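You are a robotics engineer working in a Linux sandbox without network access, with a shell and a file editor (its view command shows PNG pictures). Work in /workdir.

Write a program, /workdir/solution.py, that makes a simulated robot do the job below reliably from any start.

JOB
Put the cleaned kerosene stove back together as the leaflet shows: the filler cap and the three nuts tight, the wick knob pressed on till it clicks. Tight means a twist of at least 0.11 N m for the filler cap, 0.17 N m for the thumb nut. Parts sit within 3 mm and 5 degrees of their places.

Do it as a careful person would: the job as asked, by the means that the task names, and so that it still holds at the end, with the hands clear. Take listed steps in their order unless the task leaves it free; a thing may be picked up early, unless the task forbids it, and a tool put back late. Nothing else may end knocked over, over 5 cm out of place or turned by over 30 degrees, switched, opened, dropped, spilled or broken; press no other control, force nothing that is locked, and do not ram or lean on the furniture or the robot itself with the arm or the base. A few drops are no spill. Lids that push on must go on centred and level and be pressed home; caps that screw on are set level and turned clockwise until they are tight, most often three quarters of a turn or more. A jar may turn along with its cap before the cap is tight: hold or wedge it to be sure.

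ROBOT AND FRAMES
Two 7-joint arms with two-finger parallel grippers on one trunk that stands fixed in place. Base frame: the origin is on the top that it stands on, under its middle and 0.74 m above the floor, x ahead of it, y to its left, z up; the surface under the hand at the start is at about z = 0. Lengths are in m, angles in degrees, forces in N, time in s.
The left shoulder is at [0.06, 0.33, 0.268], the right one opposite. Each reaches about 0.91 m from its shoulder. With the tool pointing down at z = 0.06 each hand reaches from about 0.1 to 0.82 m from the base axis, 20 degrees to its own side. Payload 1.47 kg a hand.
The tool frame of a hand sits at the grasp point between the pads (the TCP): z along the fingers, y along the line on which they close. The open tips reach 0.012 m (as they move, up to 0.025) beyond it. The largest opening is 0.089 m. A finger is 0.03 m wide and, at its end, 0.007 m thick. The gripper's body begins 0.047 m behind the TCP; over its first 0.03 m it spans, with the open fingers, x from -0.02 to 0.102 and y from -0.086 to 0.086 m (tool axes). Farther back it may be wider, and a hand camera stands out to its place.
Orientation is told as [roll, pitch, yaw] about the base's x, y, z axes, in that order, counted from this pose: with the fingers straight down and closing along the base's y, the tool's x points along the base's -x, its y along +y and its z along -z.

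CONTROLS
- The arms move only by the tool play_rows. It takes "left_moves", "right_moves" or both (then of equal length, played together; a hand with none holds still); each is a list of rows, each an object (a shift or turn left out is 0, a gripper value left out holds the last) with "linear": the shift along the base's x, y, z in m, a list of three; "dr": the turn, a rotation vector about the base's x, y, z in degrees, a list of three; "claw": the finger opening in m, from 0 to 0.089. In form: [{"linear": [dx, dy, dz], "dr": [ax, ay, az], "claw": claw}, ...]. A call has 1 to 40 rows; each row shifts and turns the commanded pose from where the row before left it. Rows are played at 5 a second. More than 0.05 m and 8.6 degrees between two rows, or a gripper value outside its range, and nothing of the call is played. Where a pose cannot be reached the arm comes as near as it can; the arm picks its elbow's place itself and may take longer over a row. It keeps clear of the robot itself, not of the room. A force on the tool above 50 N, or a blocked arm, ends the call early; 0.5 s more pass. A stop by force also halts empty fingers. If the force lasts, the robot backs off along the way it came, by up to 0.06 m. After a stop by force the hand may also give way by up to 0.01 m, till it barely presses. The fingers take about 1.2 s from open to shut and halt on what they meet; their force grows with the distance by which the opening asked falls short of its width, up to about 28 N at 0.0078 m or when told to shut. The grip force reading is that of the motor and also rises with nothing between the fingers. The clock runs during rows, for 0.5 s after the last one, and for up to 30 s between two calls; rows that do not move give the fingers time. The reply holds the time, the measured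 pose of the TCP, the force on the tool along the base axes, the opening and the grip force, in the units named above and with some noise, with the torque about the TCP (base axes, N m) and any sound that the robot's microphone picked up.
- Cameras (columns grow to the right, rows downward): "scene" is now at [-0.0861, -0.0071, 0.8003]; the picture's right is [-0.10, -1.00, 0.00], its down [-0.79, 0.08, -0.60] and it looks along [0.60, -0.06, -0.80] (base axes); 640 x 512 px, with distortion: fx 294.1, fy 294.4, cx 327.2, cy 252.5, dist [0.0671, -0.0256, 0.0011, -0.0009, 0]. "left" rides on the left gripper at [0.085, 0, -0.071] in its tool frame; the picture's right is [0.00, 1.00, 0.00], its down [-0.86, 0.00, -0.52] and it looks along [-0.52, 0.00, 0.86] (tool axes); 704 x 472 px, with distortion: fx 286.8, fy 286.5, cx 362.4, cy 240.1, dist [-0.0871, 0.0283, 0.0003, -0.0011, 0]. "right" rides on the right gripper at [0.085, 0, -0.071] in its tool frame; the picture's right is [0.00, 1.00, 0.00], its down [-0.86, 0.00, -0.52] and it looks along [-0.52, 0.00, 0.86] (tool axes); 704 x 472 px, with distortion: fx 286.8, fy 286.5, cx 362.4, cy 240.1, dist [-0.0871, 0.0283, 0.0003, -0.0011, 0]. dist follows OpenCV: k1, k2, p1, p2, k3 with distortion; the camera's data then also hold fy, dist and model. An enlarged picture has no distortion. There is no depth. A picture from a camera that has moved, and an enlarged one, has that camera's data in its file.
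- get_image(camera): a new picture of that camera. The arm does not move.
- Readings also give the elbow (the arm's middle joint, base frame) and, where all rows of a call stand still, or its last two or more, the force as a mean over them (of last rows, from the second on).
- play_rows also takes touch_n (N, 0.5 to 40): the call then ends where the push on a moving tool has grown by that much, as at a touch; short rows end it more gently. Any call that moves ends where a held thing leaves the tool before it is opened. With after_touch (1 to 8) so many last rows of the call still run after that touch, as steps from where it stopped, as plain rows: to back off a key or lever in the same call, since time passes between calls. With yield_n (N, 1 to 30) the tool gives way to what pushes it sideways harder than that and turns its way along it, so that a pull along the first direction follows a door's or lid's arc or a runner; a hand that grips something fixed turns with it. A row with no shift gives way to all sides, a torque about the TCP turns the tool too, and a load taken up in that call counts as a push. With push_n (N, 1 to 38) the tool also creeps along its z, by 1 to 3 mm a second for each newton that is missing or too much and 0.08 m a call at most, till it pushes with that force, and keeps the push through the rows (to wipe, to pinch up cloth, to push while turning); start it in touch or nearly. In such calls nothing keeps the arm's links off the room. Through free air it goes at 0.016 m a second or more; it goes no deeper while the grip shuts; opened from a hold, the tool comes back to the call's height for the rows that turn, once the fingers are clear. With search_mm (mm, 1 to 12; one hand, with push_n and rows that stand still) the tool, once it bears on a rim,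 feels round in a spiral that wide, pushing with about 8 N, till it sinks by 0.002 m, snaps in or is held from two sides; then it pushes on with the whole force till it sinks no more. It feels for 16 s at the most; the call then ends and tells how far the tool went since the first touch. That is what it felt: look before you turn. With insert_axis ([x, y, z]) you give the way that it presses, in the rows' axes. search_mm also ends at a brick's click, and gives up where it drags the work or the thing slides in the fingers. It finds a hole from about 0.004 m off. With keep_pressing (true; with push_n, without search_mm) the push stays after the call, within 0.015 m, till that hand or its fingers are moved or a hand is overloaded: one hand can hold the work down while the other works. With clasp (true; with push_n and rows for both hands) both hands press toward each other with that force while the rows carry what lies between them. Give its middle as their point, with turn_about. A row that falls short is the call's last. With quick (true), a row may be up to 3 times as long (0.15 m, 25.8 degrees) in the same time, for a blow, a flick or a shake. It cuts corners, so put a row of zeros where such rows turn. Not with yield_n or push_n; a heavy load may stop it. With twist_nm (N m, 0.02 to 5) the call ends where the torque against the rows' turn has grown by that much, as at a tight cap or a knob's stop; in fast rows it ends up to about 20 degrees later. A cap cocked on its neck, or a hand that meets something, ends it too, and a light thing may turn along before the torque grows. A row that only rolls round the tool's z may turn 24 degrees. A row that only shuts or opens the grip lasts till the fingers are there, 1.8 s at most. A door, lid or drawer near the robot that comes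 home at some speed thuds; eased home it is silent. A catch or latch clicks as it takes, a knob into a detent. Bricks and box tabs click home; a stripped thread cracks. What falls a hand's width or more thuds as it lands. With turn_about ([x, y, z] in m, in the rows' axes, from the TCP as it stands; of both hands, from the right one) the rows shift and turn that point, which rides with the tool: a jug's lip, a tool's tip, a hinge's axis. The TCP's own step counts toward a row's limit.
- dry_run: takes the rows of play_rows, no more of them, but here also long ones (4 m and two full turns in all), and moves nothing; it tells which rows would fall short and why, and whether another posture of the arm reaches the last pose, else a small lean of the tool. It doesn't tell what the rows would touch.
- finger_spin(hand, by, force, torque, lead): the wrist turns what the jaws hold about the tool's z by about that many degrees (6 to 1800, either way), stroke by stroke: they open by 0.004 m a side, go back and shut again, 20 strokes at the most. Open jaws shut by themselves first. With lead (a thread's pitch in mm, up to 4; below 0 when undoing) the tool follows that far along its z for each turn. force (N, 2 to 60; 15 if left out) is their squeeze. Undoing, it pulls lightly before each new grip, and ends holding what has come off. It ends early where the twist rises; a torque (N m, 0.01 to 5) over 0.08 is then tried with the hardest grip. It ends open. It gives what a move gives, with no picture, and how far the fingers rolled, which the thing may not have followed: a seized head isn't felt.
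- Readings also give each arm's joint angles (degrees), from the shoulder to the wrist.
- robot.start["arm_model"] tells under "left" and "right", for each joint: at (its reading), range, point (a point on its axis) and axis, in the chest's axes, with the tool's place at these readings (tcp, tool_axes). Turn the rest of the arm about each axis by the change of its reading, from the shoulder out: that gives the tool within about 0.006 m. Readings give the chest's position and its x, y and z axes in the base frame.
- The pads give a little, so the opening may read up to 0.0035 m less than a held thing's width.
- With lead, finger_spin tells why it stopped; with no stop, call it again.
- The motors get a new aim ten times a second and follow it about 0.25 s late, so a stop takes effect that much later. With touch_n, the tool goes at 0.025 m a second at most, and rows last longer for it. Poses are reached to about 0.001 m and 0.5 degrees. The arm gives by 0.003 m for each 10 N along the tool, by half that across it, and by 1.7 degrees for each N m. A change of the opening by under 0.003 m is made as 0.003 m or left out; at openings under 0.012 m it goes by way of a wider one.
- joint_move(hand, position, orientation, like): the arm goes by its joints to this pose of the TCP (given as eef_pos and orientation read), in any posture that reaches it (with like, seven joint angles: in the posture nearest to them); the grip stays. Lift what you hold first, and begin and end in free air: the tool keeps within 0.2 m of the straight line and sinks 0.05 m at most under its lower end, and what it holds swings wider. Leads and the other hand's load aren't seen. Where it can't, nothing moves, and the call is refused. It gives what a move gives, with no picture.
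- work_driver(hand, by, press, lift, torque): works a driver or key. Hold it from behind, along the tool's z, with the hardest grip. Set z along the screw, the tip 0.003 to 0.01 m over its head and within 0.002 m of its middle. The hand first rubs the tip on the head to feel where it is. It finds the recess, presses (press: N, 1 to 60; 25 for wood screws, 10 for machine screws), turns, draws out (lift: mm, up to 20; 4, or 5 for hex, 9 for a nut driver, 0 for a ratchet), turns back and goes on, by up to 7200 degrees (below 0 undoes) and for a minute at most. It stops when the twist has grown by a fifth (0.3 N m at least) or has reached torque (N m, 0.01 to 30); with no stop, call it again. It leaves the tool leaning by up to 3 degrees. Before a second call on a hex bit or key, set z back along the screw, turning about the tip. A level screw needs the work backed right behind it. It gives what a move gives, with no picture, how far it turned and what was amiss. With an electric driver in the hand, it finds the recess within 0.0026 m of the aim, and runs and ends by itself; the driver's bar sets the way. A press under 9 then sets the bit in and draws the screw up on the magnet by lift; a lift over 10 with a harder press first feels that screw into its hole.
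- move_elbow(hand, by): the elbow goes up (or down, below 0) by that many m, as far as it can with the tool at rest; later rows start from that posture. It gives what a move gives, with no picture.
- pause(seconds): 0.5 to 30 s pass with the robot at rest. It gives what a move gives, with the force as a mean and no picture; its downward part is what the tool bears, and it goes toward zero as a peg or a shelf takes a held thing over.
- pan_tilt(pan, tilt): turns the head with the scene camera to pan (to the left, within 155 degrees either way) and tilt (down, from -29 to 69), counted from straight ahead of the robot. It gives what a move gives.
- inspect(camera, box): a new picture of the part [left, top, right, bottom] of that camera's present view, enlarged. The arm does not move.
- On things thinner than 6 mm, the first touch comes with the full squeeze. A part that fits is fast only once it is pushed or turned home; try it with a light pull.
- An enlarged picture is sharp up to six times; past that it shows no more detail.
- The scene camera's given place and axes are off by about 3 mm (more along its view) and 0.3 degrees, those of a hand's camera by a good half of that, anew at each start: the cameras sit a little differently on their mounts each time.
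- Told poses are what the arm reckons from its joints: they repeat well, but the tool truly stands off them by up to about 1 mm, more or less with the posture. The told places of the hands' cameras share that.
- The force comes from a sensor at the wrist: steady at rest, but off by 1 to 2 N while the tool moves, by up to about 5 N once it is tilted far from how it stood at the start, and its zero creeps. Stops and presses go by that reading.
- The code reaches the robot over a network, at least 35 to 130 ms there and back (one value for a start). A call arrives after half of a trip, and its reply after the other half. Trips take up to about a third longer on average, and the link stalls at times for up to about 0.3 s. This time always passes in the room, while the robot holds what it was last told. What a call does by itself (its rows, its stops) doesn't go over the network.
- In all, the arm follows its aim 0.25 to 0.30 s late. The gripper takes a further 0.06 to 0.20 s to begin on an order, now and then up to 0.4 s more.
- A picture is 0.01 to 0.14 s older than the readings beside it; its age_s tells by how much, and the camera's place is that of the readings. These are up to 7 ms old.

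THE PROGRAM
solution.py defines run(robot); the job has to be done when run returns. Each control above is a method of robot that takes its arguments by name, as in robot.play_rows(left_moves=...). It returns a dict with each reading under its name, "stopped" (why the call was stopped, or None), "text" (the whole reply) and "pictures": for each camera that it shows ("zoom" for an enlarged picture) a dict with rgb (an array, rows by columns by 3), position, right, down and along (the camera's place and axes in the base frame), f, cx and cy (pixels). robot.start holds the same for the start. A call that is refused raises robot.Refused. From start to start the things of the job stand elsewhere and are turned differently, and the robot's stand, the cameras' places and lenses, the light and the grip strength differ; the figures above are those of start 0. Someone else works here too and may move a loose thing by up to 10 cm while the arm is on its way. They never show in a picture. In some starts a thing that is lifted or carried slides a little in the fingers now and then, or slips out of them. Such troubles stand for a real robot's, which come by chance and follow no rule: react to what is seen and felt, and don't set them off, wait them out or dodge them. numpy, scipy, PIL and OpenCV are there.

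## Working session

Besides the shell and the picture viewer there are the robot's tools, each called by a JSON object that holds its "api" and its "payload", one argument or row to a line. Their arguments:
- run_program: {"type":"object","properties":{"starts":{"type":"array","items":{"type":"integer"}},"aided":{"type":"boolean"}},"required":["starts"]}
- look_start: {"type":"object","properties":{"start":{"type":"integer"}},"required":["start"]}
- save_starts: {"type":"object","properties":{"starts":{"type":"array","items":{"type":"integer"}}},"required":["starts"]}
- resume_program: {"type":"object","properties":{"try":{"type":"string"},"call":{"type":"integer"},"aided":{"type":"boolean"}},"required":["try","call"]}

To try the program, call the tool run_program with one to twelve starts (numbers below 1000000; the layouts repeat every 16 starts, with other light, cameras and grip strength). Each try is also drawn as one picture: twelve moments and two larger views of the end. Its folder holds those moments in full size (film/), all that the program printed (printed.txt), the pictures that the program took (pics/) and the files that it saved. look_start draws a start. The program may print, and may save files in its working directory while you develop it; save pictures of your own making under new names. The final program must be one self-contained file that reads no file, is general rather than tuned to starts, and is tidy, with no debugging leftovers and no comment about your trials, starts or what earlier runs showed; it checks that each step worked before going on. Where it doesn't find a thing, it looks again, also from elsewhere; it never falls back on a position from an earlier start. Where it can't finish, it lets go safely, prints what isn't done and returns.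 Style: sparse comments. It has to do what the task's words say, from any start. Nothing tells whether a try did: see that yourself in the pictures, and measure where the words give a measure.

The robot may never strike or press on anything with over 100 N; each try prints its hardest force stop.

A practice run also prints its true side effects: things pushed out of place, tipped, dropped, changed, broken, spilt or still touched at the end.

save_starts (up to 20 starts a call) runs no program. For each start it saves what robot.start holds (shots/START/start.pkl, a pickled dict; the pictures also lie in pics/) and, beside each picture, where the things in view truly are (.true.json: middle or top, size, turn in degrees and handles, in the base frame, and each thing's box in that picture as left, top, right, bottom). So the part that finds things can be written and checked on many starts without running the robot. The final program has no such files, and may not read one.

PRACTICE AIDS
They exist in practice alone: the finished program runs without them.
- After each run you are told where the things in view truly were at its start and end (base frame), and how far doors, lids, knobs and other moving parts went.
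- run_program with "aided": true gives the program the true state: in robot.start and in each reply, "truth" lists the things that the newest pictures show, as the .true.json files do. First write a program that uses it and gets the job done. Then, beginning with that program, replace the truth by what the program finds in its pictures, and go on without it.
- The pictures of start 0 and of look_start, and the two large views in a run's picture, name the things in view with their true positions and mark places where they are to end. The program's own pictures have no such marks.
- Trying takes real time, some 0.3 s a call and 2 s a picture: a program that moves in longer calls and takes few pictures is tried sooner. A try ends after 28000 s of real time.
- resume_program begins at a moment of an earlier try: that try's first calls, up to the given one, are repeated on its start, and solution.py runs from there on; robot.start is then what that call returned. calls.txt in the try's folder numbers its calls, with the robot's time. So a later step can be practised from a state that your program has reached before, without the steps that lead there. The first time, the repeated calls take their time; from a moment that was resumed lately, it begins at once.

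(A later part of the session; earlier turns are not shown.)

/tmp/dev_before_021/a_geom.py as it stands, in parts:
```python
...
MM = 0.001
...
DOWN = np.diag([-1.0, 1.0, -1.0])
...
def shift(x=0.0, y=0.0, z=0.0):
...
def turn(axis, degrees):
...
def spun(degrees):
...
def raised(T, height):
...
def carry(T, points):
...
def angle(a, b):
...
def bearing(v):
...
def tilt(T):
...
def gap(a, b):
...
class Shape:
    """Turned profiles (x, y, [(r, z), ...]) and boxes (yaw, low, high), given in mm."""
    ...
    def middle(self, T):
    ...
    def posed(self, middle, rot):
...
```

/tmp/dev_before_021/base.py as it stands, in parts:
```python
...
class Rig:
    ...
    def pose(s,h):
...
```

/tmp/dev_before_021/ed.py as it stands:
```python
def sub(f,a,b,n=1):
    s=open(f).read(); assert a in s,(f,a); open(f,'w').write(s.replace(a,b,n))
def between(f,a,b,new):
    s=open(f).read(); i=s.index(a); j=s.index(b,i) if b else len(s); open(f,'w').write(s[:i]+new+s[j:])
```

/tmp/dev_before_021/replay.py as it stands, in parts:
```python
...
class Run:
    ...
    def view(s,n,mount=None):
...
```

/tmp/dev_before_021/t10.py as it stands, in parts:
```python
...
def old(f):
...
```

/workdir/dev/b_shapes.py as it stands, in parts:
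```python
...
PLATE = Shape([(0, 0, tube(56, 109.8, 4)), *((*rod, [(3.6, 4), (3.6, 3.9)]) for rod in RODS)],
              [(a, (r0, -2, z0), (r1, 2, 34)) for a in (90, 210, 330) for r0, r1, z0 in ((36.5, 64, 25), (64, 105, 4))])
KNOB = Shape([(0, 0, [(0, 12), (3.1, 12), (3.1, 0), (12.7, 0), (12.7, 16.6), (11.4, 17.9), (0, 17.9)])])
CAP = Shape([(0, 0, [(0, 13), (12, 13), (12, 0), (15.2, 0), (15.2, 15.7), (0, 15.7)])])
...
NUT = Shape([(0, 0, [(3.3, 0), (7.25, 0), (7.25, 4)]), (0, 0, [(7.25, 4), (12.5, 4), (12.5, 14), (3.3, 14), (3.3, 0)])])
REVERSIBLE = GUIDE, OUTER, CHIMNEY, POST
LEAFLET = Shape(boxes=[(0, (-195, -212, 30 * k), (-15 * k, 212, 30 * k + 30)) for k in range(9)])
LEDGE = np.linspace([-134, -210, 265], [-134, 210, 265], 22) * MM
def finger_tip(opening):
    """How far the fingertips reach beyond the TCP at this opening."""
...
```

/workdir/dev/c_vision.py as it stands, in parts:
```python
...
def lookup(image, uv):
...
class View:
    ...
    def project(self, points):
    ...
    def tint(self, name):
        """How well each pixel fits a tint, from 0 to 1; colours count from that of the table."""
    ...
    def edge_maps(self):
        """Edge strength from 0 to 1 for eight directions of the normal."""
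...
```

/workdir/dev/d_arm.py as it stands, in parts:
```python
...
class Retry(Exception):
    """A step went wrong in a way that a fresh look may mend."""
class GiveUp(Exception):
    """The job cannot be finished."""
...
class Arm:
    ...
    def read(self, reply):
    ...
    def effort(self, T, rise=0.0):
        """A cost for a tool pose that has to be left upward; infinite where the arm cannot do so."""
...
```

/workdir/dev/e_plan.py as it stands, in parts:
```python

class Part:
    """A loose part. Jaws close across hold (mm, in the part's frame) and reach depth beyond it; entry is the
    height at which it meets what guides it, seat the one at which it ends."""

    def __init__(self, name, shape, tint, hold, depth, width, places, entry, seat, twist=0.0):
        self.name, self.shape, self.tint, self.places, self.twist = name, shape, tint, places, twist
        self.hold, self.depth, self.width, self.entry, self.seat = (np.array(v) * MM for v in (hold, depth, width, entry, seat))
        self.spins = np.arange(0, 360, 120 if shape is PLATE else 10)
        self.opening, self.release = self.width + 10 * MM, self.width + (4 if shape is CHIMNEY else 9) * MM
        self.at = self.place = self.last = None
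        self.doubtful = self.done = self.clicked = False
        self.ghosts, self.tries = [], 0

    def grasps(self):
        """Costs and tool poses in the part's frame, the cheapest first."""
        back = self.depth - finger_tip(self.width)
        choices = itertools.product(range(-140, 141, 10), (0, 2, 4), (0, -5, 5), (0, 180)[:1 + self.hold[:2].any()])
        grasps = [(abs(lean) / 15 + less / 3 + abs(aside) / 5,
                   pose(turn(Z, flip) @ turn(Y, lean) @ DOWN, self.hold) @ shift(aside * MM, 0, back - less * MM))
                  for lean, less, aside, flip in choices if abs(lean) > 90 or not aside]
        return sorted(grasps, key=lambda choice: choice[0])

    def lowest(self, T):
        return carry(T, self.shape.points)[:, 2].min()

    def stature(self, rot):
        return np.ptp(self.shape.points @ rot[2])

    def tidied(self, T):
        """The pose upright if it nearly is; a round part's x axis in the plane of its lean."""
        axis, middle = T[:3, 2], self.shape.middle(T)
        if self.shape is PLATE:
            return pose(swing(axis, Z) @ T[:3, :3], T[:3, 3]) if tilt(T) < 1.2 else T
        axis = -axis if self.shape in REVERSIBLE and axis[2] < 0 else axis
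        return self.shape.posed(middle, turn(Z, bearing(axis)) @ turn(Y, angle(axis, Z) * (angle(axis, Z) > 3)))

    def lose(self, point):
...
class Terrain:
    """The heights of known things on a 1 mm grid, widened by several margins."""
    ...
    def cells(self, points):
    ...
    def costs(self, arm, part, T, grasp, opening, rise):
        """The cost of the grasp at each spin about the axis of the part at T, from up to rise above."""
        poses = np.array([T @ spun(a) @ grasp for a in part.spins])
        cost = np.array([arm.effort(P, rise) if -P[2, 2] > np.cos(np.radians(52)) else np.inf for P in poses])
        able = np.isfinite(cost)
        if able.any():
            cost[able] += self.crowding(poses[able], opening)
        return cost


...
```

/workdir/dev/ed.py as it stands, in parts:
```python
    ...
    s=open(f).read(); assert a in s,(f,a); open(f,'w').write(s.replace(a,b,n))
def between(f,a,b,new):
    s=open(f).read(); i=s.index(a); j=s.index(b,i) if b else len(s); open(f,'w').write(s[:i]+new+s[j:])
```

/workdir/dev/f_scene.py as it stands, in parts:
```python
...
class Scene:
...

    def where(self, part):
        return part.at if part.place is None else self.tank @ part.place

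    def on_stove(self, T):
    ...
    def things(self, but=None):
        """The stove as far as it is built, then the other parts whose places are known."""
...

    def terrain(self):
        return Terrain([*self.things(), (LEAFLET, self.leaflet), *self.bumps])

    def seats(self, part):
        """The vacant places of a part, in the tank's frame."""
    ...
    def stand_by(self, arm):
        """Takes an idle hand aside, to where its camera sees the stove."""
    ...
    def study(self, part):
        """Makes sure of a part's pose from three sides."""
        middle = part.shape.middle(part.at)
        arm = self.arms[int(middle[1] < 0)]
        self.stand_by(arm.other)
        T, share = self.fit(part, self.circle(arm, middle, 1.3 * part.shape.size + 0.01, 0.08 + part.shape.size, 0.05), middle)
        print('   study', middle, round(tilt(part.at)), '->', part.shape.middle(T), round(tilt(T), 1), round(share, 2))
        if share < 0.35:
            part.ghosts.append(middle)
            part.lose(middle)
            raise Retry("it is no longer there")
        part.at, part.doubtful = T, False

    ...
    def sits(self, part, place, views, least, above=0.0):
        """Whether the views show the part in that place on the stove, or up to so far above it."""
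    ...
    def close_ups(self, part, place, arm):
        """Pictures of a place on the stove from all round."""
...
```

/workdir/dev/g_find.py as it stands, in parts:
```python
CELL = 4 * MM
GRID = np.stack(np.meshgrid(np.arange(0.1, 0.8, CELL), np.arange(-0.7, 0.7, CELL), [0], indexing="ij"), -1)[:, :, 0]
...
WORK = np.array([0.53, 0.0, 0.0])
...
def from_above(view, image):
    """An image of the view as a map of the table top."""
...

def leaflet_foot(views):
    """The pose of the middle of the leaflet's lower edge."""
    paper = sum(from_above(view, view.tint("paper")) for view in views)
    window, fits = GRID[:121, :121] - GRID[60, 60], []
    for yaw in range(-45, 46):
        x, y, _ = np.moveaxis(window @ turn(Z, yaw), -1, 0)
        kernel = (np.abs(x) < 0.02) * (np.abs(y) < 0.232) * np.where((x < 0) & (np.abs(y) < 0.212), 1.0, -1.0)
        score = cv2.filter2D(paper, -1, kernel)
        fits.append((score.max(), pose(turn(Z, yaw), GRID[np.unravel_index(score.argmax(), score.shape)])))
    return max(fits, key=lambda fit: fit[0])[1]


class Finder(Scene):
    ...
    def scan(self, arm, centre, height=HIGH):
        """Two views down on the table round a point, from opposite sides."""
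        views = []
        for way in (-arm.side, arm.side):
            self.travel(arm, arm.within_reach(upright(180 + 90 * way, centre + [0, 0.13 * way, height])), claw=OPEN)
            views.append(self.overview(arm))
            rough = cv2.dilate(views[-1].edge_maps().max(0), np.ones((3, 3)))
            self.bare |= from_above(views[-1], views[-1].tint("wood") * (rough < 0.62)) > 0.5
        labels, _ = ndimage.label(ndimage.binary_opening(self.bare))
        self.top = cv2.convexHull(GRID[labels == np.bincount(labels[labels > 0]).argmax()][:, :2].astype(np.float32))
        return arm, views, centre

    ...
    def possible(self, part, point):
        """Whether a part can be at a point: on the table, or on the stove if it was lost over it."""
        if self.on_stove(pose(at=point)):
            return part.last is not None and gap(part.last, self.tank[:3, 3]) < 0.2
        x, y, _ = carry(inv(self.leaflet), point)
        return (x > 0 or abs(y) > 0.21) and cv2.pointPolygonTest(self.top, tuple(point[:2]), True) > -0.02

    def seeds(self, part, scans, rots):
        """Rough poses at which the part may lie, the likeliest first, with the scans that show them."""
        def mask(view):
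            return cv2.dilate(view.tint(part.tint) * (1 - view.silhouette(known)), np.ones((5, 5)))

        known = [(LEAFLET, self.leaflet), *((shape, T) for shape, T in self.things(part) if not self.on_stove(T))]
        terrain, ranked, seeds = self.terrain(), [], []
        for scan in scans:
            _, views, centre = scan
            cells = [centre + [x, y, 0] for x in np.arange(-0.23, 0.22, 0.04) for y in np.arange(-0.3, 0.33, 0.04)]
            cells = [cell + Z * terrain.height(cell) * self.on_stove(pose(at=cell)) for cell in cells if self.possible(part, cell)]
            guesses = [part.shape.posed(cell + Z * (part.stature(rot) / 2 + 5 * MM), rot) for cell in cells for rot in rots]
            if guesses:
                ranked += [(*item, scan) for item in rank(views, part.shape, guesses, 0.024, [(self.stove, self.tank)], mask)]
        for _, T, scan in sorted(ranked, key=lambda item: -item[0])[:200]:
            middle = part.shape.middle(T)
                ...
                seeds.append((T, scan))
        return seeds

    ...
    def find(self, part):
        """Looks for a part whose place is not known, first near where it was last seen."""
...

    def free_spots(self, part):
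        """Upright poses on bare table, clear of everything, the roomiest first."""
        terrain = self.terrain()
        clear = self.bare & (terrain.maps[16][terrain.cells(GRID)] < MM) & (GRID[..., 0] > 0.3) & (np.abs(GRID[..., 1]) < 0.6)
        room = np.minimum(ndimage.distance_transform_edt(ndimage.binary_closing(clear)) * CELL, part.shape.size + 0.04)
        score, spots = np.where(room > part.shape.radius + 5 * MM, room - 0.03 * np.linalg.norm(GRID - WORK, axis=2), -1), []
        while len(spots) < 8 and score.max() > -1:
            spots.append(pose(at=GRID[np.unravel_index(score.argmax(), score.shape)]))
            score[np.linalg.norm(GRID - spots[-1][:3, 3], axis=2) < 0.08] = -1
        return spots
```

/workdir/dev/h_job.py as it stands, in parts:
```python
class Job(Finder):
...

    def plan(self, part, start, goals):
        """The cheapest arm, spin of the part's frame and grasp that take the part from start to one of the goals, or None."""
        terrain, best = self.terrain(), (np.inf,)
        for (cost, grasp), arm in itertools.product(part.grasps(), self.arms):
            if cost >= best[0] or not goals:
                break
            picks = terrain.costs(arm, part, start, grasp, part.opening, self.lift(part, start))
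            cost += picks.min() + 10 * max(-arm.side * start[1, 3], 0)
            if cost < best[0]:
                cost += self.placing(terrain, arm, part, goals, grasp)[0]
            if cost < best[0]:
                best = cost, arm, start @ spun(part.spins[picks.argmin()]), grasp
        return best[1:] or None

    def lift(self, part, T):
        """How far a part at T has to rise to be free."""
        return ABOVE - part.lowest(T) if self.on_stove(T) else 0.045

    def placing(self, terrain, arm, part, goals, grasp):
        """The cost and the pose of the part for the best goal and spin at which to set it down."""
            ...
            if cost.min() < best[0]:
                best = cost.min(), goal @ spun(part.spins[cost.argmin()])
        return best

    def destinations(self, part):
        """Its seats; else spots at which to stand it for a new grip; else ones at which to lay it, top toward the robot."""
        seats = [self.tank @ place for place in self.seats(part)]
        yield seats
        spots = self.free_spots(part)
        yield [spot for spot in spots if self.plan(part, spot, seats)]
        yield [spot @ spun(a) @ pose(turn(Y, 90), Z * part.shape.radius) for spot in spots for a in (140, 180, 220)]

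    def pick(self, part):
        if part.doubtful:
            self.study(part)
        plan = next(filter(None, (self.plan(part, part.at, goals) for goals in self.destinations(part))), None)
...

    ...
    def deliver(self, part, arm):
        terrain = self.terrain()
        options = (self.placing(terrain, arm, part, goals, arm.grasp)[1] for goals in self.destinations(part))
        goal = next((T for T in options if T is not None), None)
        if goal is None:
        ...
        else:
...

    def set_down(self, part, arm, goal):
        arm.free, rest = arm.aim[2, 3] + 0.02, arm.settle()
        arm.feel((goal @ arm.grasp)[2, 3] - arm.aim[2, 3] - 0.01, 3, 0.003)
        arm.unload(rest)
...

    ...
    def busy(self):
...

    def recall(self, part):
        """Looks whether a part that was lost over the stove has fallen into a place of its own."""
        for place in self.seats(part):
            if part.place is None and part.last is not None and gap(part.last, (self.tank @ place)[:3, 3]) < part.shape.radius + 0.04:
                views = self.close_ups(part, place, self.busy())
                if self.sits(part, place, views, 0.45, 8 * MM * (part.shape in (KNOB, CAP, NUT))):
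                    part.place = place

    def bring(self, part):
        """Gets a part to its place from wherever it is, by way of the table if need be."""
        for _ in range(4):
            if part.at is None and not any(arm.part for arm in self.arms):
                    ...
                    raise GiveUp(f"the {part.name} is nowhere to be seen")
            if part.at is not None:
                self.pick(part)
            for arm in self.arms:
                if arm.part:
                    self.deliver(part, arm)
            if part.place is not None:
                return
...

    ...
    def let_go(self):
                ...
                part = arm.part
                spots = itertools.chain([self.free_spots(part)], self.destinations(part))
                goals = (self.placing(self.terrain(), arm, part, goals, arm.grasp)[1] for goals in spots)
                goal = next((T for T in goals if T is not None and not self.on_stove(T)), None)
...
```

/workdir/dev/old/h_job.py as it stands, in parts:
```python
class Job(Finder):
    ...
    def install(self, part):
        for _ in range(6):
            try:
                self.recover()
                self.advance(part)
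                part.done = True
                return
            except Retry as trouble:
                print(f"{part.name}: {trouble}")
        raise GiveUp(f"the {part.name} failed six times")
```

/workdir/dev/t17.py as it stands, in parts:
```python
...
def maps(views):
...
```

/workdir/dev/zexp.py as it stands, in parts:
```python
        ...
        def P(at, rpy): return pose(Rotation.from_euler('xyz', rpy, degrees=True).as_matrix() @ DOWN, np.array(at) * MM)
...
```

View /workdir/pics/a.png

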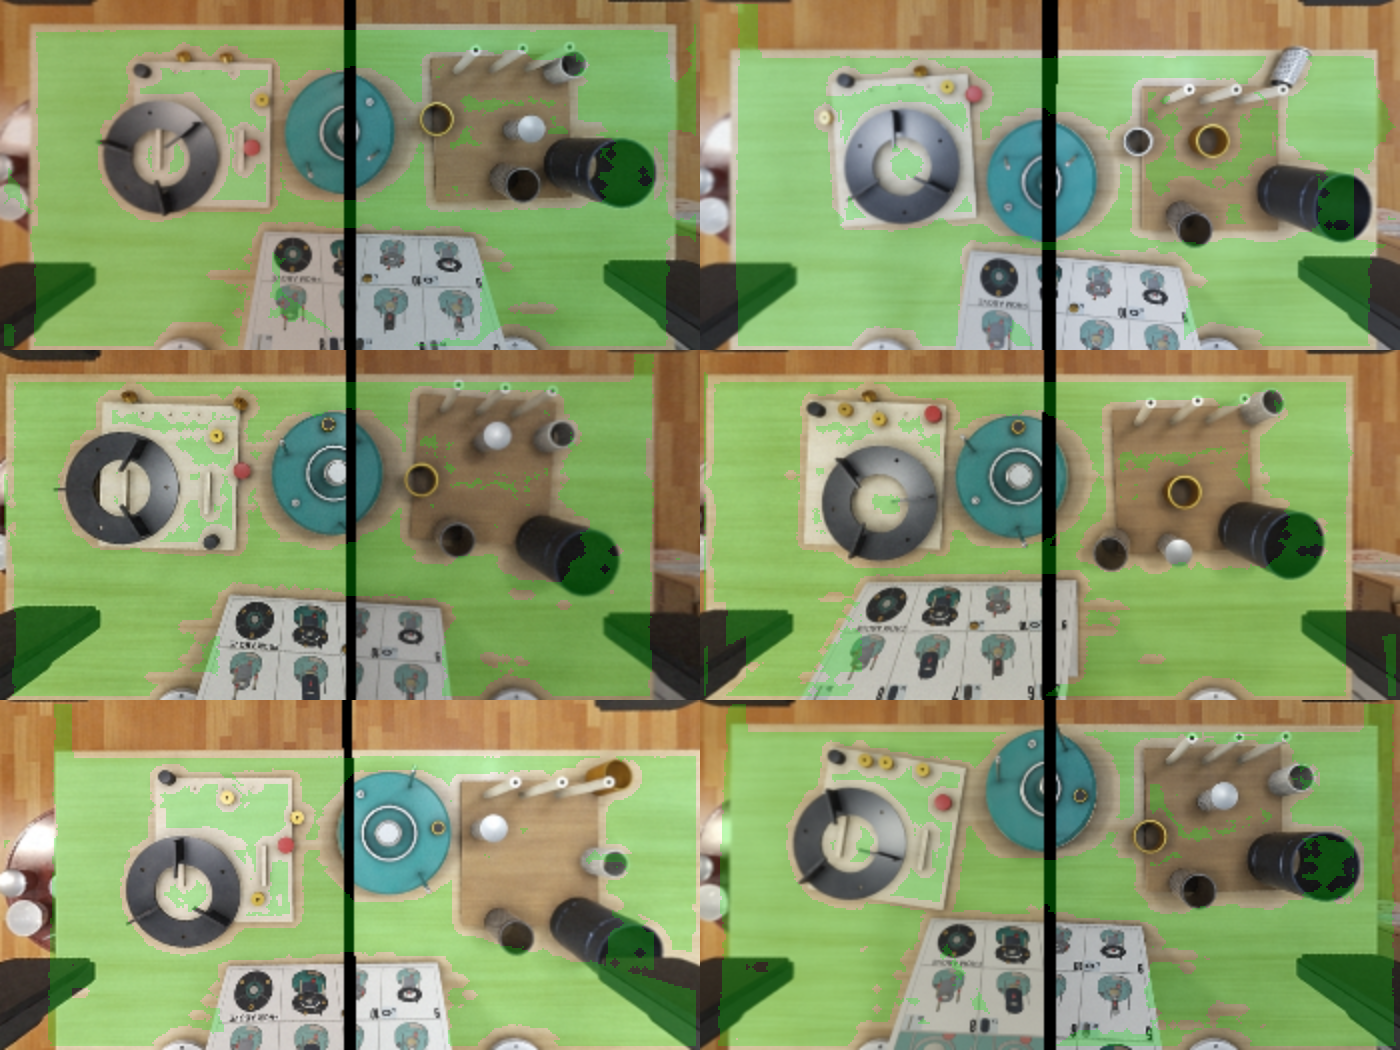

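```bash
cd /workdir/dev; cp -r /workdir/dev /tmp/dev_before_023; python3 - <<'EOF'
from ed import *
sub('g_find.py','''def leaflet_foot(views):''','''def bare_table(view):
    """The cells that show plain wood, well away from any edge."""
    colours = lookup(cv2.GaussianBlur(view.log, (0, 0), 1), view.project(GRID))
    contrast = np.linalg.norm(cv2.morphologyEx(colours, cv2.MORPH_GRADIENT, np.ones((3, 3))), axis=2)
    return ndimage.binary_erosion((from_above(view, view.tint("wood")) > 0.5) & (contrast < 0.12), iterations=2)


def leaflet_foot(views):''')
sub('g_find.py','''            rough = cv2.dilate(views[-1].edge_maps().max(0), np.ones((3, 3)))
            self.bare |= from_above(views[-1], views[-1].tint("wood") * (rough < 0.62)) > 0.5
        labels, _ = ndimage.label(ndimage.binary_opening(self.bare))
        self.top = cv2.convexHull(GRID[labels == np.bincount(labels[labels > 0]).argmax()][:, :2].astype(np.float32))
''','''            self.bare |= bare_table(views[-1])
        labels, _ = ndimage.label(self.bare)
        areas = np.bincount(labels[self.bare])
        self.top = cv2.convexHull(GRID[areas[labels] > areas.max() / 8][:, :2].astype(np.float32))
''')
sub('g_find.py','''tuple(point[:2]), True) > -0.02''','''tuple(point[:2]), True) > -0.03''')
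sub('g_find.py','''& (GRID[..., 0] > 0.3) & (np.abs(GRID[..., 1]) < 0.6)
        room = np.minimum(ndimage.distance_transform_edt(ndimage.binary_closing(clear)) * CELL, part.shape.size + 0.04)
''','''& (np.abs(GRID - WORK) < [0.22, 0.6, 1]).all(2)
        room = np.minimum(ndimage.distance_transform_edt(clear) * CELL, part.shape.size + 0.03)
''')
EOF
cat > t18.py <<'EOF'
exec(open('/workdir/dev/replay.py').read().split("if __name__")[0])
exec(open('/workdir/dev/t10.py').read().split("if __name__")[0].split('\n',1)[1])
def scans(r):
    return [r.view(n) for n in [m['n'] for m in r.log['views'] if abs(m['poses'][0][0][2,3]-0.4)<0.005][2:6]]
def load(name,k):
    r=Run(name); job=old(f'{r.dir}/state_{k}.pkl'); job.bare=np.zeros(GRID.shape[:2],bool)
    for v in scans(r): job.bare|=bare_table(v)
    return job
def step(job,p):
    for k,goals in enumerate(job.destinations(p)):
        r=job.plan(p,p.at,goals)
        if r:
            arm,at,g=r; p.at=None; terrain=job.terrain()
            T=next((T for T in (job.placing(terrain,arm,p,goals,g)[1] for goals in job.destinations(p)) if T is not None),None)
            if T is None: return None,'NOPUT'
            return T,f"L{k}{arm.name[0]} r{angle(g[:3,2],-Z):.0f} {angle((at@g)[:3,2],-Z):.0f}>{angle((T@g)[:3,2],-Z):.0f} {T[:2,3].round(2)}"
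    return None,'NONE'
def trial(job,p,T0):
    p.at=p.tidied(T0); out=[]; t0=time.time(); ok=False
    for _ in range(4):
        T,s=step(job,p); out.append(s)
        if T is None: break
        if job.on_stove(T): ok=True; break
        p.at=p.tidied(T)
    print('ok ' if ok else 'BAD',p.name[-5:],f't{tilt(T0):.0f} h{bearing(T0[:3,2]):.0f}',T0[:3,3].round(2),' | '.join(out),f'{time.time()-t0:.0f}s',flush=True)
    return ok
def randpose(job,p,rng,kind):
    p.at=None; terrain=job.terrain()
    while True:
        at=np.array([rng.uniform(0.33,0.69),rng.uniform(-0.5,0.5),0])
        rot=turn(Z,rng.uniform(0,360))@turn(Y,kind)
        T=p.shape.posed(at+Z*p.stature(rot)/2,rot)
        pts=carry(T,p.shape.points)
        if terrain.maps[8][terrain.cells(pts)].max()<MM and not job.on_stove(T): return T
if __name__=='__main__':
    rng=np.random.default_rng(int(sys.argv[1])); runs=sys.argv[4:]
    for name in runs:
        for k in map(int,sys.argv[2].split(',')):
            try: job=load(name,k)
            except FileNotFoundError: continue
            p=job.parts[k]
            for kind in map(int,sys.argv[3].split(',')): trial(job,p,randpose(job,p,rng,kind))
EOF
ls ../runs/020_start*/state_1.pkl | wc -l; ls ../runs/020_start*/state_12.pkl | wc -l
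(timeout 500 python3 t18.py 1 1 90,180 020_start74 020_start65 020_start69 > /tmp/o1 2>&1 &  timeout 500 python3 t18.py 2 12 90,180 020_start66 020_start70 020_start72 > /tmp/o2 2>&1; wait); cat /tmp/o1 /tmp/o2
```

```text
12
11
BAD r cap t90 h-162 [ 0.64 -0.09  0.02] L2r r100 14>10 [ 0.6  -0.51] | L2r r90 0>0 [ 0.39 -0.11] | L2r r90 0>0 [ 0.39 -0.11] | L2r r90 0>0 [ 0.39 -0.11] 60s
BAD r cap t180 h-166 [0.34 0.25 0.02] NONE 10s
BAD r cap t90 h109 [0.45 0.28 0.02] L2l r80 10>10 [ 0.39 -0.06] | L2r r80 10>10 [ 0.69 -0.48] | L2r r80 10>10 [ 0.69 -0.48] | L2r r80 10>10 [ 0.69 -0.48] 62s
BAD r cap t180 h145 [ 0.49 -0.37  0.02] NONE 9s
BAD r cap t90 h-90 [ 0.4  -0.23  0.02] L2r r90 0>0 [ 0.35 -0.03] | L2r r90 0>0 [ 0.35 -0.03] | L2r r90 0>0 [ 0.35 -0.03] | L2r r90 0>0 [ 0.35 -0.03] 71s
BAD r cap t180 h-165 [0.68 0.22 0.02] NONE 9s
ok  b nut t90 h-67 [ 0.42 -0.2   0.01] L0r r40 50>40 [ 0.59 -0.01] 2s
BAD b nut t180 h-98 [0.36 0.1  0.01] NONE 7s
ok  b nut t90 h99 [ 0.4  -0.45  0.01] L0r r40 50>40 [ 0.68 -0.04] 2s
BAD b nut t180 h152 [0.49 0.17 0.01] NONE 9s
BAD b nut t90 h-114 [0.56 0.47 0.01] L2l r70 20>20 [0.35 0.22] | L2l r90 0>0 [0.35 0.22] | L2l r90 0>0 [0.35 0.22] | L2l r90 0>0 [0.35 0.22] 41s
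BAD b nut t180 h125 [ 0.47 -0.31  0.01] NONE 7s
```

```bash
cd /workdir/dev; grep -h "slipped\|turned in\|no longer\|moved" ../runs/01[6-9]*/printed.txt ../runs/02*/printed.txt | grep -v '^ ' | sort | uniq -c; grep -l "slipped out" ../runs/*/printed.txt | tr '\n' ' '; python3 - <<'EOF'
from ed import *
between('e_plan.py','    def grasps(self):','    def lowest(self, T):','''    def grasps(self):
        """Costs and tool poses in the part's frame, the cheapest first. Leaning fingers may go less deep, and
        aside so that their lower corner stays off the surface that the part stands on."""
        grasps = []
        for lean, less in itertools.product(range(-170, 181, 10), (0, 2, 4, 5)):
            depth, (cos, _, sin) = self.depth - less * MM, turn(Y, -lean) @ X
            room = (self.hold[2] if cos > 0 else self.shape.height - self.hold[2]) - 1.8 * MM - depth * abs(cos)
            aside = np.clip(0.013 - room / max(abs(sin), 0.01), 0, 0.008)
            for aside, flip in itertools.product({0, aside}, (0, 180)[:1 + self.hold[:2].any()]):
                tool = pose(turn(Z, flip) @ turn(Y, lean) @ DOWN, self.hold)
                grasps.append((abs(lean) / 15 + less / 3 + aside / (3 * MM),
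                               tool @ shift(aside * np.sign(sin * cos), 0, depth - finger_tip(self.width))))
        return sorted(grasps, key=lambda choice: choice[0])

''')
sub('e_plan.py','''        self.spins = np.arange(0, 360, 120 if shape is PLATE else 10)
''','''        self.spins = np.array([spun(a) for a in range(0, 360, 120 if shape is PLATE else 10)])
''')
sub('e_plan.py','''        poses = np.array([T @ spun(a) @ grasp for a in part.spins])
        cost = np.array([arm.effort(P, rise) if -P[2, 2] > np.cos(np.radians(52)) else np.inf for P in poses])
''','''        poses = T @ part.spins @ grasp
        cost = np.array([arm.effort(P, rise) if -P[2, 2] > STEEPEST else np.inf for P in poses])
''')
sub('e_plan.py','''

class Part:''','''

STEEPEST = np.cos(np.radians(52))


class Part:''')
sub('e_plan.py','''    def tidied(self, T):''','''    def resting(self, point, rot):
        return self.shape.posed(point + Z * self.stature(rot) / 2, rot)

    def tidied(self, T):''')
sub('g_find.py','''[part.shape.posed(cell + Z * (part.stature(rot) / 2 + 5 * MM), rot) for cell''','''[part.resting(cell + 5 * MM * Z, rot) for cell''')
between('g_find.py','    def free_spots(self, part):',None,'') if False else None
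s=open('g_find.py').read()
s=s[:s.index('    def free_spots(self, part):')]+'''    def free_spots(self, part):
        """Points of bare table to either side, clear of everything, the roomiest first."""
        terrain = self.terrain()
        clear = self.bare & (terrain.maps[16][terrain.cells(GRID)] < MM)
        room = np.minimum(ndimage.distance_transform_edt(clear) * CELL, part.shape.size + 0.04)
        offset = np.abs(np.abs(GRID) - [0.5, 0.4, 0])
        usable = (room > part.shape.radius) & (offset < 0.17).all(2)
        score, spots = np.where(usable, room - 0.05 * np.linalg.norm(offset, axis=2), -1), []
        while len(spots) < 8 and score.max() > -1:
            spots.append(GRID[np.unravel_index(score.argmax(), score.shape)])
            score[np.linalg.norm(GRID - spots[-1], axis=2) < 0.08] = -1
        return spots
'''
open('g_find.py','w').write(s)
sub('f_scene.py','''    def terrain(self):
        return Terrain([*self.things(), (LEAFLET, self.leaflet), *self.bumps])
''','''    def terrain(self, *more):
        return Terrain([*self.things(), (LEAFLET, self.leaflet), *self.bumps, *more])
''')
sub('b_shapes.py','''LEAFLET = ''','''GROUND = Shape([(0, 0, [(0, 0), (30, 0)])])
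LEAFLET = ''')
sub('h_job.py','''        terrain, best = self.terrain(), (np.inf,)
        for (cost, grasp), arm in itertools.product(part.grasps(), self.arms):''','''        terrain, best = self.terrain((GROUND, shift(*part.shape.middle(start)[:2], part.lowest(start)))), (np.inf,)
        for (cost, grasp), arm in itertools.product(part.grasps(), self.arms):''')
sub('h_job.py','start @ spun(part.spins[picks.argmin()])','start @ part.spins[picks.argmin()]')
sub('h_job.py','goal @ spun(part.spins[cost.argmin()])','goal @ part.spins[cost.argmin()]')
between('h_job.py','    def destinations(self, part):','    def pick(self, part):','''    def destinations(self, part):
        """Its seats; then poses on the table, upright, lying and upside down, that each lead on to those before."""
        goals = [self.tank @ place for place in self.seats(part)]
        yield goals
        spots = self.free_spots(part)
        for lean, yaws in ((0, [0]), (90, [180, 130, 230]), (180, [0]))[:1 if part.shape is PLATE else 3]:
            poses = (part.resting(spot, turn(Z, yaw) @ turn(Y, lean)) for spot in spots for yaw in yaws)
            goals = [raised(T, 3.5 * MM) for T in poses if self.plan(part, T, goals)]
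            yield goals

''')
EOF
sed -i 's/    def between(f,a,b,new)/&/' ed.py; cat ed.py
(timeout 560 python3 t18.py 1 1 90,180 020_start74 020_start65 020_start69 > /tmp/o1 2>&1 &  timeout 560 python3 t18.py 2 12 90,180 020_start66 020_start70 020_start72 > /tmp/o2 2>&1; wait); cat /tmp/o1 /tmp/o2
```

```text
      1 cap: it is no longer there
      1 cap: it slipped out of the fingers
      2 filler cap: it is no longer there
      1 thumb nut: it is no longer there
      3 thumb nut: it slipped out of the fingers
      1 top plate: it has turned in the fingers
      1 top plate: it slipped out of the fingers
      2 top plate: the tank has moved
../runs/020_start71/printed.txt ../runs/020_start74/printed.txt ../runs/020_start76/printed.txt ../runs/022_start74/printed.txt def sub(f,a,b,n=1):
    s=open(f).read(); assert a in s,(f,a); open(f,'w').write(s.replace(a,b,n))
def between(f,a,b,new):
    s=open(f).read(); i=s.index(a); j=s.index(b,i) if b else len(s); open(f,'w').write(s[:i]+new+s[j:])
ok  r cap t90 h-162 [ 0.64 -0.09  0.02] L2r r100 22>10 [ 0.61 -0.52] | L0r r40 50>40 [0.45 0.01] 81s
ok  r cap t180 h-166 [0.34 0.25 0.02] L2l r130 50>40 [0.61 0.51] | L0l r40 50>40 [0.45 0.01] 85s
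ok  r cap t90 h109 [0.45 0.28 0.02] L1l r40 50>40 [0.34 0.51] | L0l r0 0>0 [0.63 0.05] 27s
ok  r cap t180 h145 [ 0.49 -0.37  0.02] L3r r170 10>10 [ 0.59 -0.52] | L2r r130 50>40 [ 0.6  -0.51] | L1r r40 50>40 [ 0.52 -0.49] | L0r r10 10>10 [0.63 0.05] 216s
ok  r cap t90 h-90 [ 0.4  -0.23  0.02] L2r r90 0>0 [ 0.56 -0.56] | L0r r40 50>40 [ 0.54 -0.17] 79s
ok  b nut t90 h-67 [ 0.42 -0.2   0.01] L0r r40 50>40 [ 0.59 -0.01] 2s
BAD b nut t180 h-98 [0.36 0.1  0.01] NONE 65s
ok  b nut t90 h99 [ 0.4  -0.45  0.01] L0r r40 50>40 [ 0.68 -0.04] 2s
ok  b nut t180 h152 [0.49 0.17 0.01] L2l r130 50>40 [0.34 0.32] | L0r r40 50>40 [ 0.68 -0.04] 99s
ok  b nut t90 h-114 [0.56 0.47 0.01] L1l r50 41>50 [0.66 0.24] | L0l r0 0>0 [0.4  0.05] 8s
ok  b nut t180 h125 [ 0.47 -0.31  0.01] L2r r130 50>40 [ 0.55 -0.5 ] | L0r r40 50>40 [0.4  0.05] 75s
```

```bash
cd /workdir/dev; python3 - <<'EOF'
from ed import *
between('h_job.py','    def plan(self, part, start, goals):','    def lift(self, part, T):','''    def plan(self, part, start, goals):
        """The cheapest arm, spin of the part's frame and grasp that take the part from start to one of the goals, or None."""
        terrain, best = self.terrain((GROUND, shift(*part.shape.middle(start)[:2], part.lowest(start)))), (np.inf,)
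        grasps = [(cost, grasp) for cost, grasp in part.grasps() if any(downward(goal @ part.spins @ grasp).any() for goal in goals)]
        for (cost, grasp), arm in itertools.product(grasps, self.arms):
            if cost >= best[0]:
                break
            picks = terrain.costs(arm, part, start, grasp, part.opening, self.lift(part, start))
            cost += picks.min() + 10 * max(-arm.side * start[1, 3], 0)
            if cost < best[0]:
                cost += self.placing(terrain, arm, part, goals, grasp)[0]
            if cost < best[0]:
                best = cost, arm, start @ part.spins[picks.argmin()], grasp
        return best[1:] or None

''')
between('h_job.py','    def destinations(self, part):','    def pick(self, part):','''    def destinations(self, part, drop=3.5 * MM):
        """Its seats; then poses just over the table, upright, lying and upside down, that each lead on to those before."""
        goals = [self.tank @ place for place in self.seats(part)]
        yield goals
        spots = self.free_spots(part)
        for lean, yaws in ((0, [0]), (90, [180, 130, 230]), (180, [0]))[:1 if part.shape is PLATE else 3]:
            poses = (part.resting(spot, turn(Z, yaw) @ turn(Y, lean)) for spot in spots for yaw in yaws)
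            goals = [raised(T, drop) for T in poses if self.plan(part, T, goals[:4])]
            yield goals

''')
sub('h_job.py','''[1] for goals in self.destinations(part))
        goal = next((T for T in options''','''[1] for goals in self.destinations(part, 6 * MM))
        goal = next((T for T in options''')
sub('h_job.py','''arm.aim[2, 3] - 0.01, 3, 0.003)''','''arm.aim[2, 3] - 0.013, 3, 0.003)''')
sub('h_job.py','''                spots = itertools.chain([self.free_spots(part)], self.destinations(part))
''','''                spots = itertools.chain([[pose(at=spot) for spot in self.free_spots(part)]], self.destinations(part, 6 * MM))
''')
sub('e_plan.py','''STEEPEST = np.cos(np.radians(52))
''','''def downward(poses):
    """Which of the tool poses lean little enough."""
    return -poses[:, 2, 2] > np.cos(np.radians(52))
''')
sub('e_plan.py','''if -P[2, 2] > STEEPEST else np.inf for P in poses])''','''if able else np.inf for P, able in zip(poses, downward(poses))])''')
EOF
sed -i 's/for goals in job.destinations(p)) if T/for goals in job.destinations(p,0.006)) if T/' t18.py
(timeout 570 python3 t18.py 3 0,4,2 90,180 020_start74 020_start65 020_start69 > /tmp/o1 2>&1 &  timeout 570 python3 t18.py 4 11,7,1 90,180 020_start66 020_start70 020_start72 > /tmp/o2 2>&1; wait); cat /tmp/o1 /tmp/o2
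```

```text
ok   knob t90 h-72 [ 0.36 -0.25  0.01] L2r r90 0>0 [ 0.38 -0.55] | L0r r50 40>50 [ 0.58 -0.05] 26s
BAD  knob t180 h156 [ 0.54 -0.41  0.02] NONE 24s
BAD  tube t90 h-96 [ 0.51 -0.31  0.02] NONE 20s
BAD  tube t180 h-174 [ 0.37 -0.11  0.07] NONE 19s
BAD  ring t90 h113 [ 0.69 -0.22  0.03] NONE 20s
ok   ring t180 h-105 [ 0.61 -0.47  0.04] L2r r130 50>40 [ 0.63 -0.53] | L1r r40 50>40 [ 0.34 -0.55] | L0r r0 0>0 [0.53 0.02] 32s
BAD  knob t90 h-133 [ 0.67 -0.29  0.01] NONE 20s
ok   knob t180 h-100 [0.44 0.24 0.02] L2l r130 50>40 [0.35 0.43] | L0l r40 50>40 [0.5  0.11] 26s
ok   tube t90 h-123 [0.43 0.36 0.02] L0l r50 41>50 [0.55 0.04] 0s
BAD  tube t180 h173 [ 0.64 -0.11  0.07] NONE 19s
ok   ring t90 h105 [0.39 0.18 0.03] L1l r50 41>50 [0.67 0.57] | L0l r0 0>0 [0.55 0.04] 5s
ok   ring t180 h-89 [0.39 0.25 0.04] L2l r130 50>40 [0.35 0.34] | L1l r40 50>40 [0.33 0.44] | L0l r0 0>0 [0.55 0.04] 31s
ok   knob t90 h74 [0.53 0.41 0.01] L0l r40 50>40 [ 0.6  -0.03] 1s
BAD  knob t180 h-13 [ 0.64 -0.33  0.02] NONE 25s
ok   tube t90 h-11 [0.52 0.11 0.02] L2l r90 0>0 [0.36 0.49] | L0l r50 40>50 [ 0.53 -0.08] 26s
BAD  tube t180 h19 [0.61 0.29 0.07] NONE 22s
ok   ring t90 h70 [ 0.46 -0.44  0.03] L1r r50 40>50 [ 0.42 -0.57] | L0r r0 0>0 [ 0.53 -0.08] 5s
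ok   ring t180 h77 [0.68 0.21 0.04] L2l r130 50>40 [0.59 0.35] | L2l r80 10>10 [0.66 0.44] | L1l r50 40>50 [0.35 0.52] | L0l r0 0>0 [ 0.53 -0.08] 61s
ok  b nut t90 h-9 [0.66 0.01 0.01] L2r r80 22>10 [ 0.34 -0.48] | L0r r40 50>40 [0.46 0.07] 31s
BAD b nut t180 h136 [0.36 0.11 0.01] NONE 26s
BAD  post t90 h-46 [ 0.58 -0.29  0.01] NONE 8s
ok   post t180 h-26 [0.46 0.47 0.11] L0l r0 0>0 [0.59 0.14] 1s
BAD r cap t90 h-106 [0.4  0.12 0.02] NONE 32s
ok  r cap t180 h48 [0.67 0.17 0.02] L2l r130 50>40 [0.5  0.55] | L1l r40 50>40 [0.34 0.5 ] | L0l r0 0>0 [0.63 0.07] 67s
ok  b nut t90 h81 [ 0.67 -0.16  0.01] L2r r100 10>10 [ 0.34 -0.37] | L0l r40 50>40 [ 0.53 -0.02] 40s
ok  b nut t180 h-22 [0.52 0.14 0.01] L2l r130 50>40 [0.34 0.32] | L0r r40 50>40 [ 0.53 -0.02] 40s
BAD  post t90 h-25 [ 0.49 -0.21  0.01] NONE 7s
ok   post t180 h171 [0.51 0.18 0.11] L0l r0 0>0 [ 0.53 -0.02] 0s
ok  r cap t90 h-83 [0.41 0.2  0.02] L0l r50 41>50 [ 0.59 -0.07] 0s
ok  r cap t180 h130 [ 0.4  -0.04  0.02] L2r r130 50>40 [ 0.34 -0.49] | L0l r40 50>40 [ 0.59 -0.07] 42s
ok  b nut t90 h-13 [ 0.38 -0.28  0.01] L0r r50 40>50 [0.4  0.05] 1s
ok  b nut t180 h-94 [ 0.65 -0.12  0.01] L2r r130 50>40 [ 0.55 -0.5 ] | L0r r40 50>40 [0.4  0.05] 33s
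BAD  post t90 h135 [ 0.67 -0.26  0.01] NONE 10s
ok   post t180 h-69 [ 0.47 -0.19  0.11] L0r r0 0>0 [0.4  0.05] 1s
ok  r cap t90 h28 [ 0.65 -0.27  0.02] L2r r80 14>10 [0.34 0.23] | L1r r50 41>50 [ 0.35 -0.45] | L0r r0 0>0 [0.57 0.09] 44s
ok  r cap t180 h86 [0.61 0.12 0.02] L3l r170 10>10 [0.33 0.23] | L2r r130 50>40 [ 0.55 -0.51] | L1r r40 50>40 [ 0.46 -0.5 ] | L0r r0 0>0 [0.57 0.09] 76s
```

```bash
cd /workdir/dev; python3 - <<'EOF'
from ed import *
sub('h_job.py','''        goals = [self.tank @ place for place in self.seats(part)]
        yield goals
        spots''','''        goals = [self.tank @ place for place in self.seats(part)]
        if part is self.due():
            yield goals
        spots''')
sub('h_job.py','''"""Its seats; then poses just over the table, upright, lying and upside down, that each lead on to those before."""''',
'''"""Its seats, if it is due; then poses just over the table, upright, lying and upside down, that each lead
        on to those before."""''')
between('h_job.py','    def pick(self, part):','        self.stand_by(arm.other)\n        top =','''    def choose(self, part):
        """The part with a plan for it; else, once a fresh look has not helped, a neighbour that may be in the way."""
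        def room(other):
            return gap(other.at[:3, 3], part.shape.middle(part.at)) - other.shape.radius - 0.5 * other.shape.height

        neighbours = [other for other in self.parts if other is not part and other.at is not None and room(other) < 0.1]
        for candidate in [part, *sorted(neighbours, key=room)][:None if part.tries > 1 else 1]:
            if candidate.doubtful:
                self.study(candidate)
            for goals in self.destinations(candidate):
                plan = self.plan(candidate, candidate.at, goals)
                if plan:
                    return candidate, *plan
        part.lose(part.at[:3, 3])
        self.bumps = []
        raise Retry("no hand can take it where it lies")

    def pick(self, part, arm, at, grasp):
        part.at = at
''')
sub('h_job.py','''                self.pick(part)
            for arm in self.arms:
                if arm.part:
                    self.deliver(part, arm)
''','''                self.pick(*self.choose(part))
            for arm in self.arms:
                if arm.part:
                    self.deliver(arm.part, arm)
''')
sub('h_job.py','''            if part.at is not None:
                self.pick(''','''            if part.at is not None and not any(arm.part for arm in self.arms):
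                self.pick(''')
sub('h_job.py','''        for _ in range(4):
            if part.at is None and not any(arm.part for arm in self.arms):
                self.recall(part)
                if part.place is None and not self.find(part):
                    raise GiveUp(f"the {part.name} is nowhere to be seen")
            if part.at is not None and not any(arm.part for arm in self.arms):
                self.pick(*self.choose(part))
''','''        for _ in range(6):
            if not any(arm.part for arm in self.arms):
                if part.at is None and self.recall(part):
                    return
                if not self.find(part):
                    raise GiveUp(f"the {part.name} is nowhere to be seen")
                self.pick(*self.choose(part))
''')
between('h_job.py','    def recall(self, part):','    def bring(self, part):','''    def recall(self, part):
        """Whether a part that was lost over the stove has fallen into a place of its own."""
        for place in self.seats(part):
            if part.last is not None and gap(part.last, (self.tank @ place)[:3, 3]) < part.shape.radius + 0.04:
                views = self.close_ups(part, place, self.busy())
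                if self.sits(part, place, views, 0.45, 8 * MM * (part.shape in (KNOB, CAP, NUT))):
                    part.place = place
                    return True
        return False

''')
sub('f_scene.py','''    def where(self, part):''','''    def due(self):
        return next((part for part in self.parts if not part.done), None)

    def where(self, part):''')
sub('g_find.py','''        usable = (room > part.shape.radius) & (offset < 0.17).all(2)
''','''        usable = (room > part.shape.radius) & (offset < 0.17).all(2)
        if part is not self.due() and self.due().at is not None:
            usable &= np.linalg.norm(GRID - self.due().at[:3, 3], axis=2) > 0.24
''')
s=open('t18.py').read()
a=s.index('def step'); b=s.index('def randpose')
s=s[:a]+'''def step(job,p):
    try: q,arm,at,g=job.choose(p)
    except Retry: return p,None,'NONE'
    q.at=None; terrain=job.terrain()
    T=next((T for T in (job.placing(terrain,arm,q,goals,g)[1] for goals in job.destinations(q,0.006)) if T is not None),None)
    if T is None: return q,None,'NOPUT'
    return q,T,f"{'' if q is p else q.name} {arm.name[0]} r{angle(g[:3,2],-Z):.0f} {angle((at@g)[:3,2],-Z):.0f}>{angle((T@g)[:3,2],-Z):.0f} {T[:2,3].round(2)}"
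def trial(job,p,T0):
    p.at=p.tidied(T0); out=[]; t0=time.time(); ok=False; p.tries=2; keep=[q.at for q in job.parts]
    for q in job.parts: q.doubtful=False
    for _ in range(8):
        q,T,s=step(job,p); out.append(s)
        if T is None: break
        if job.on_stove(T): ok=True; break
        q.at=q.tidied(raised(T,-0.006))
    for q,a in zip(job.parts,keep): q.at=a
    print('ok ' if ok else 'BAD',p.name[-5:],f't{tilt(T0):.0f} h{bearing(T0[:3,2]):.0f}',T0[:3,3].round(2),' |'.join(out),f'{time.time()-t0:.0f}s',flush=True)
    return ok
'''+s[b:]
s=s.replace("rng.uniform(0.33,0.69),rng.uniform(-0.5,0.5)","rng.uniform(0.42,0.69),rng.uniform(-0.42,-0.1)")
open('t18.py','w').write(s)
EOF
(timeout 570 python3 t18.py 3 2,4,7 90 020_start74 020_start65 020_start69 > /tmp/o1 2>&1 &  timeout 570 python3 t18.py 4 3,5,8,6 90 020_start66 020_start70 020_start72 > /tmp/o2 2>&1; wait); cat /tmp/o1 /tmp/o2
```

```text
BAD  ring t90 h156 [ 0.6  -0.4   0.03]  r r100 10>10 [ 0.36 -0.55] | r r90 0>0 [ 0.36 -0.55] | r r90 0>0 [ 0.36 -0.55] | r r90 0>0 [ 0.36 -0.55] | r r90 0>0 [ 0.36 -0.55] | r r90 0>0 [ 0.36 -0.55] | r r90 0>0 [ 0.36 -0.55] | r r90 0>0 [ 0.36 -0.55] 211s
ok   tube t90 h-96 [ 0.55 -0.34  0.02] chimney r r0 0>0 [ 0.33 -0.56] | r r40 50>40 [0.53 0.02] 27s
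BAD  post t90 h-174 [ 0.51 -0.29  0.01] NONE 9s
ok   ring t90 h-94 [ 0.54 -0.21  0.03]  r r120 31>31 [0.35 0.34] | l r40 51>40 [0.33 0.44] | l r0 0>0 [0.55 0.04] 34s
ok   tube t90 h-127 [ 0.7  -0.3   0.02]  r r50 40>50 [0.55 0.04] 1s
BAD  post t90 h1 [ 0.55 -0.33  0.01] spacer post r r0 0>0 [ 0.66 -0.54] |spacer post r r0 0>0 [ 0.34 -0.56] |NONE 37s
BAD  ring t90 h113 [ 0.69 -0.35  0.03] spacer post r r0 0>0 [ 0.55 -0.57] |NONE 84s
BAD  tube t90 h170 [ 0.69 -0.24  0.02] spacer post r r0 0>0 [ 0.55 -0.57] |NONE 59s
BAD  post t90 h-105 [ 0.64 -0.36  0.01] NONE 19s
ok  guide t90 h-46 [ 0.62 -0.35  0.03]  r r50 41>50 [ 0.65 -0.54] | r r0 0>0 [0.54 0.07] 5s
ok   tube t90 h172 [ 0.6  -0.14  0.03]  l r50 40>50 [0.33 0.54] | l r0 0>0 [0.54 0.07] 4s
BAD  post t90 h-6 [ 0.48 -0.16  0.01] spacer post r r0 0>0 [ 0.33 -0.48] |NONE 23s
BAD imney t90 h-106 [ 0.48 -0.17  0.05] NONE 32s
ok  guide t90 h-22 [ 0.54 -0.21  0.03]  r r100 10>10 [ 0.34 -0.52] | r r40 50>40 [ 0.33 -0.53] | r r0 0>0 [0.61 0.01] 35s
ok   tube t90 h-25 [ 0.55 -0.32  0.03]  r r110 20>20 [ 0.35 -0.51] | r r40 50>40 [0.61 0.01] 28s
BAD  post t90 h171 [ 0.61 -0.21  0.01] spacer post r r0 0>0 [ 0.33 -0.53] |NONE 26s
BAD imney t90 h-83 [ 0.47 -0.15  0.05] NONE 39s
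BAD guide t90 h-167 [ 0.45 -0.12  0.03]  r r90 0>0 [0.35 0.23] | r r80 10>10 [0.35 0.23] | r r80 10>10 [0.35 0.23] | r r80 10>10 [0.35 0.23] | r r80 10>10 [0.35 0.23] | r r80 10>10 [0.35 0.23] | r r80 10>10 [0.35 0.23] | r r80 10>10 [0.35 0.23] 161s
ok   tube t90 h135 [ 0.67 -0.36  0.03]  r r100 10>10 [ 0.61 -0.47] | r r50 40>50 [ 0.46 -0.5 ] | r r0 0>0 [0.49 0.07] 23s
BAD  post t90 h155 [ 0.56 -0.13  0.01] spacer post r r0 0>0 [ 0.54 -0.4 ] |NONE 27s
BAD imney t90 h-69 [ 0.51 -0.27  0.05] spacer post r r0 0>0 [ 0.54 -0.51] |spacer post r r0 0>0 [ 0.4  -0.51] |NONE 46s
```

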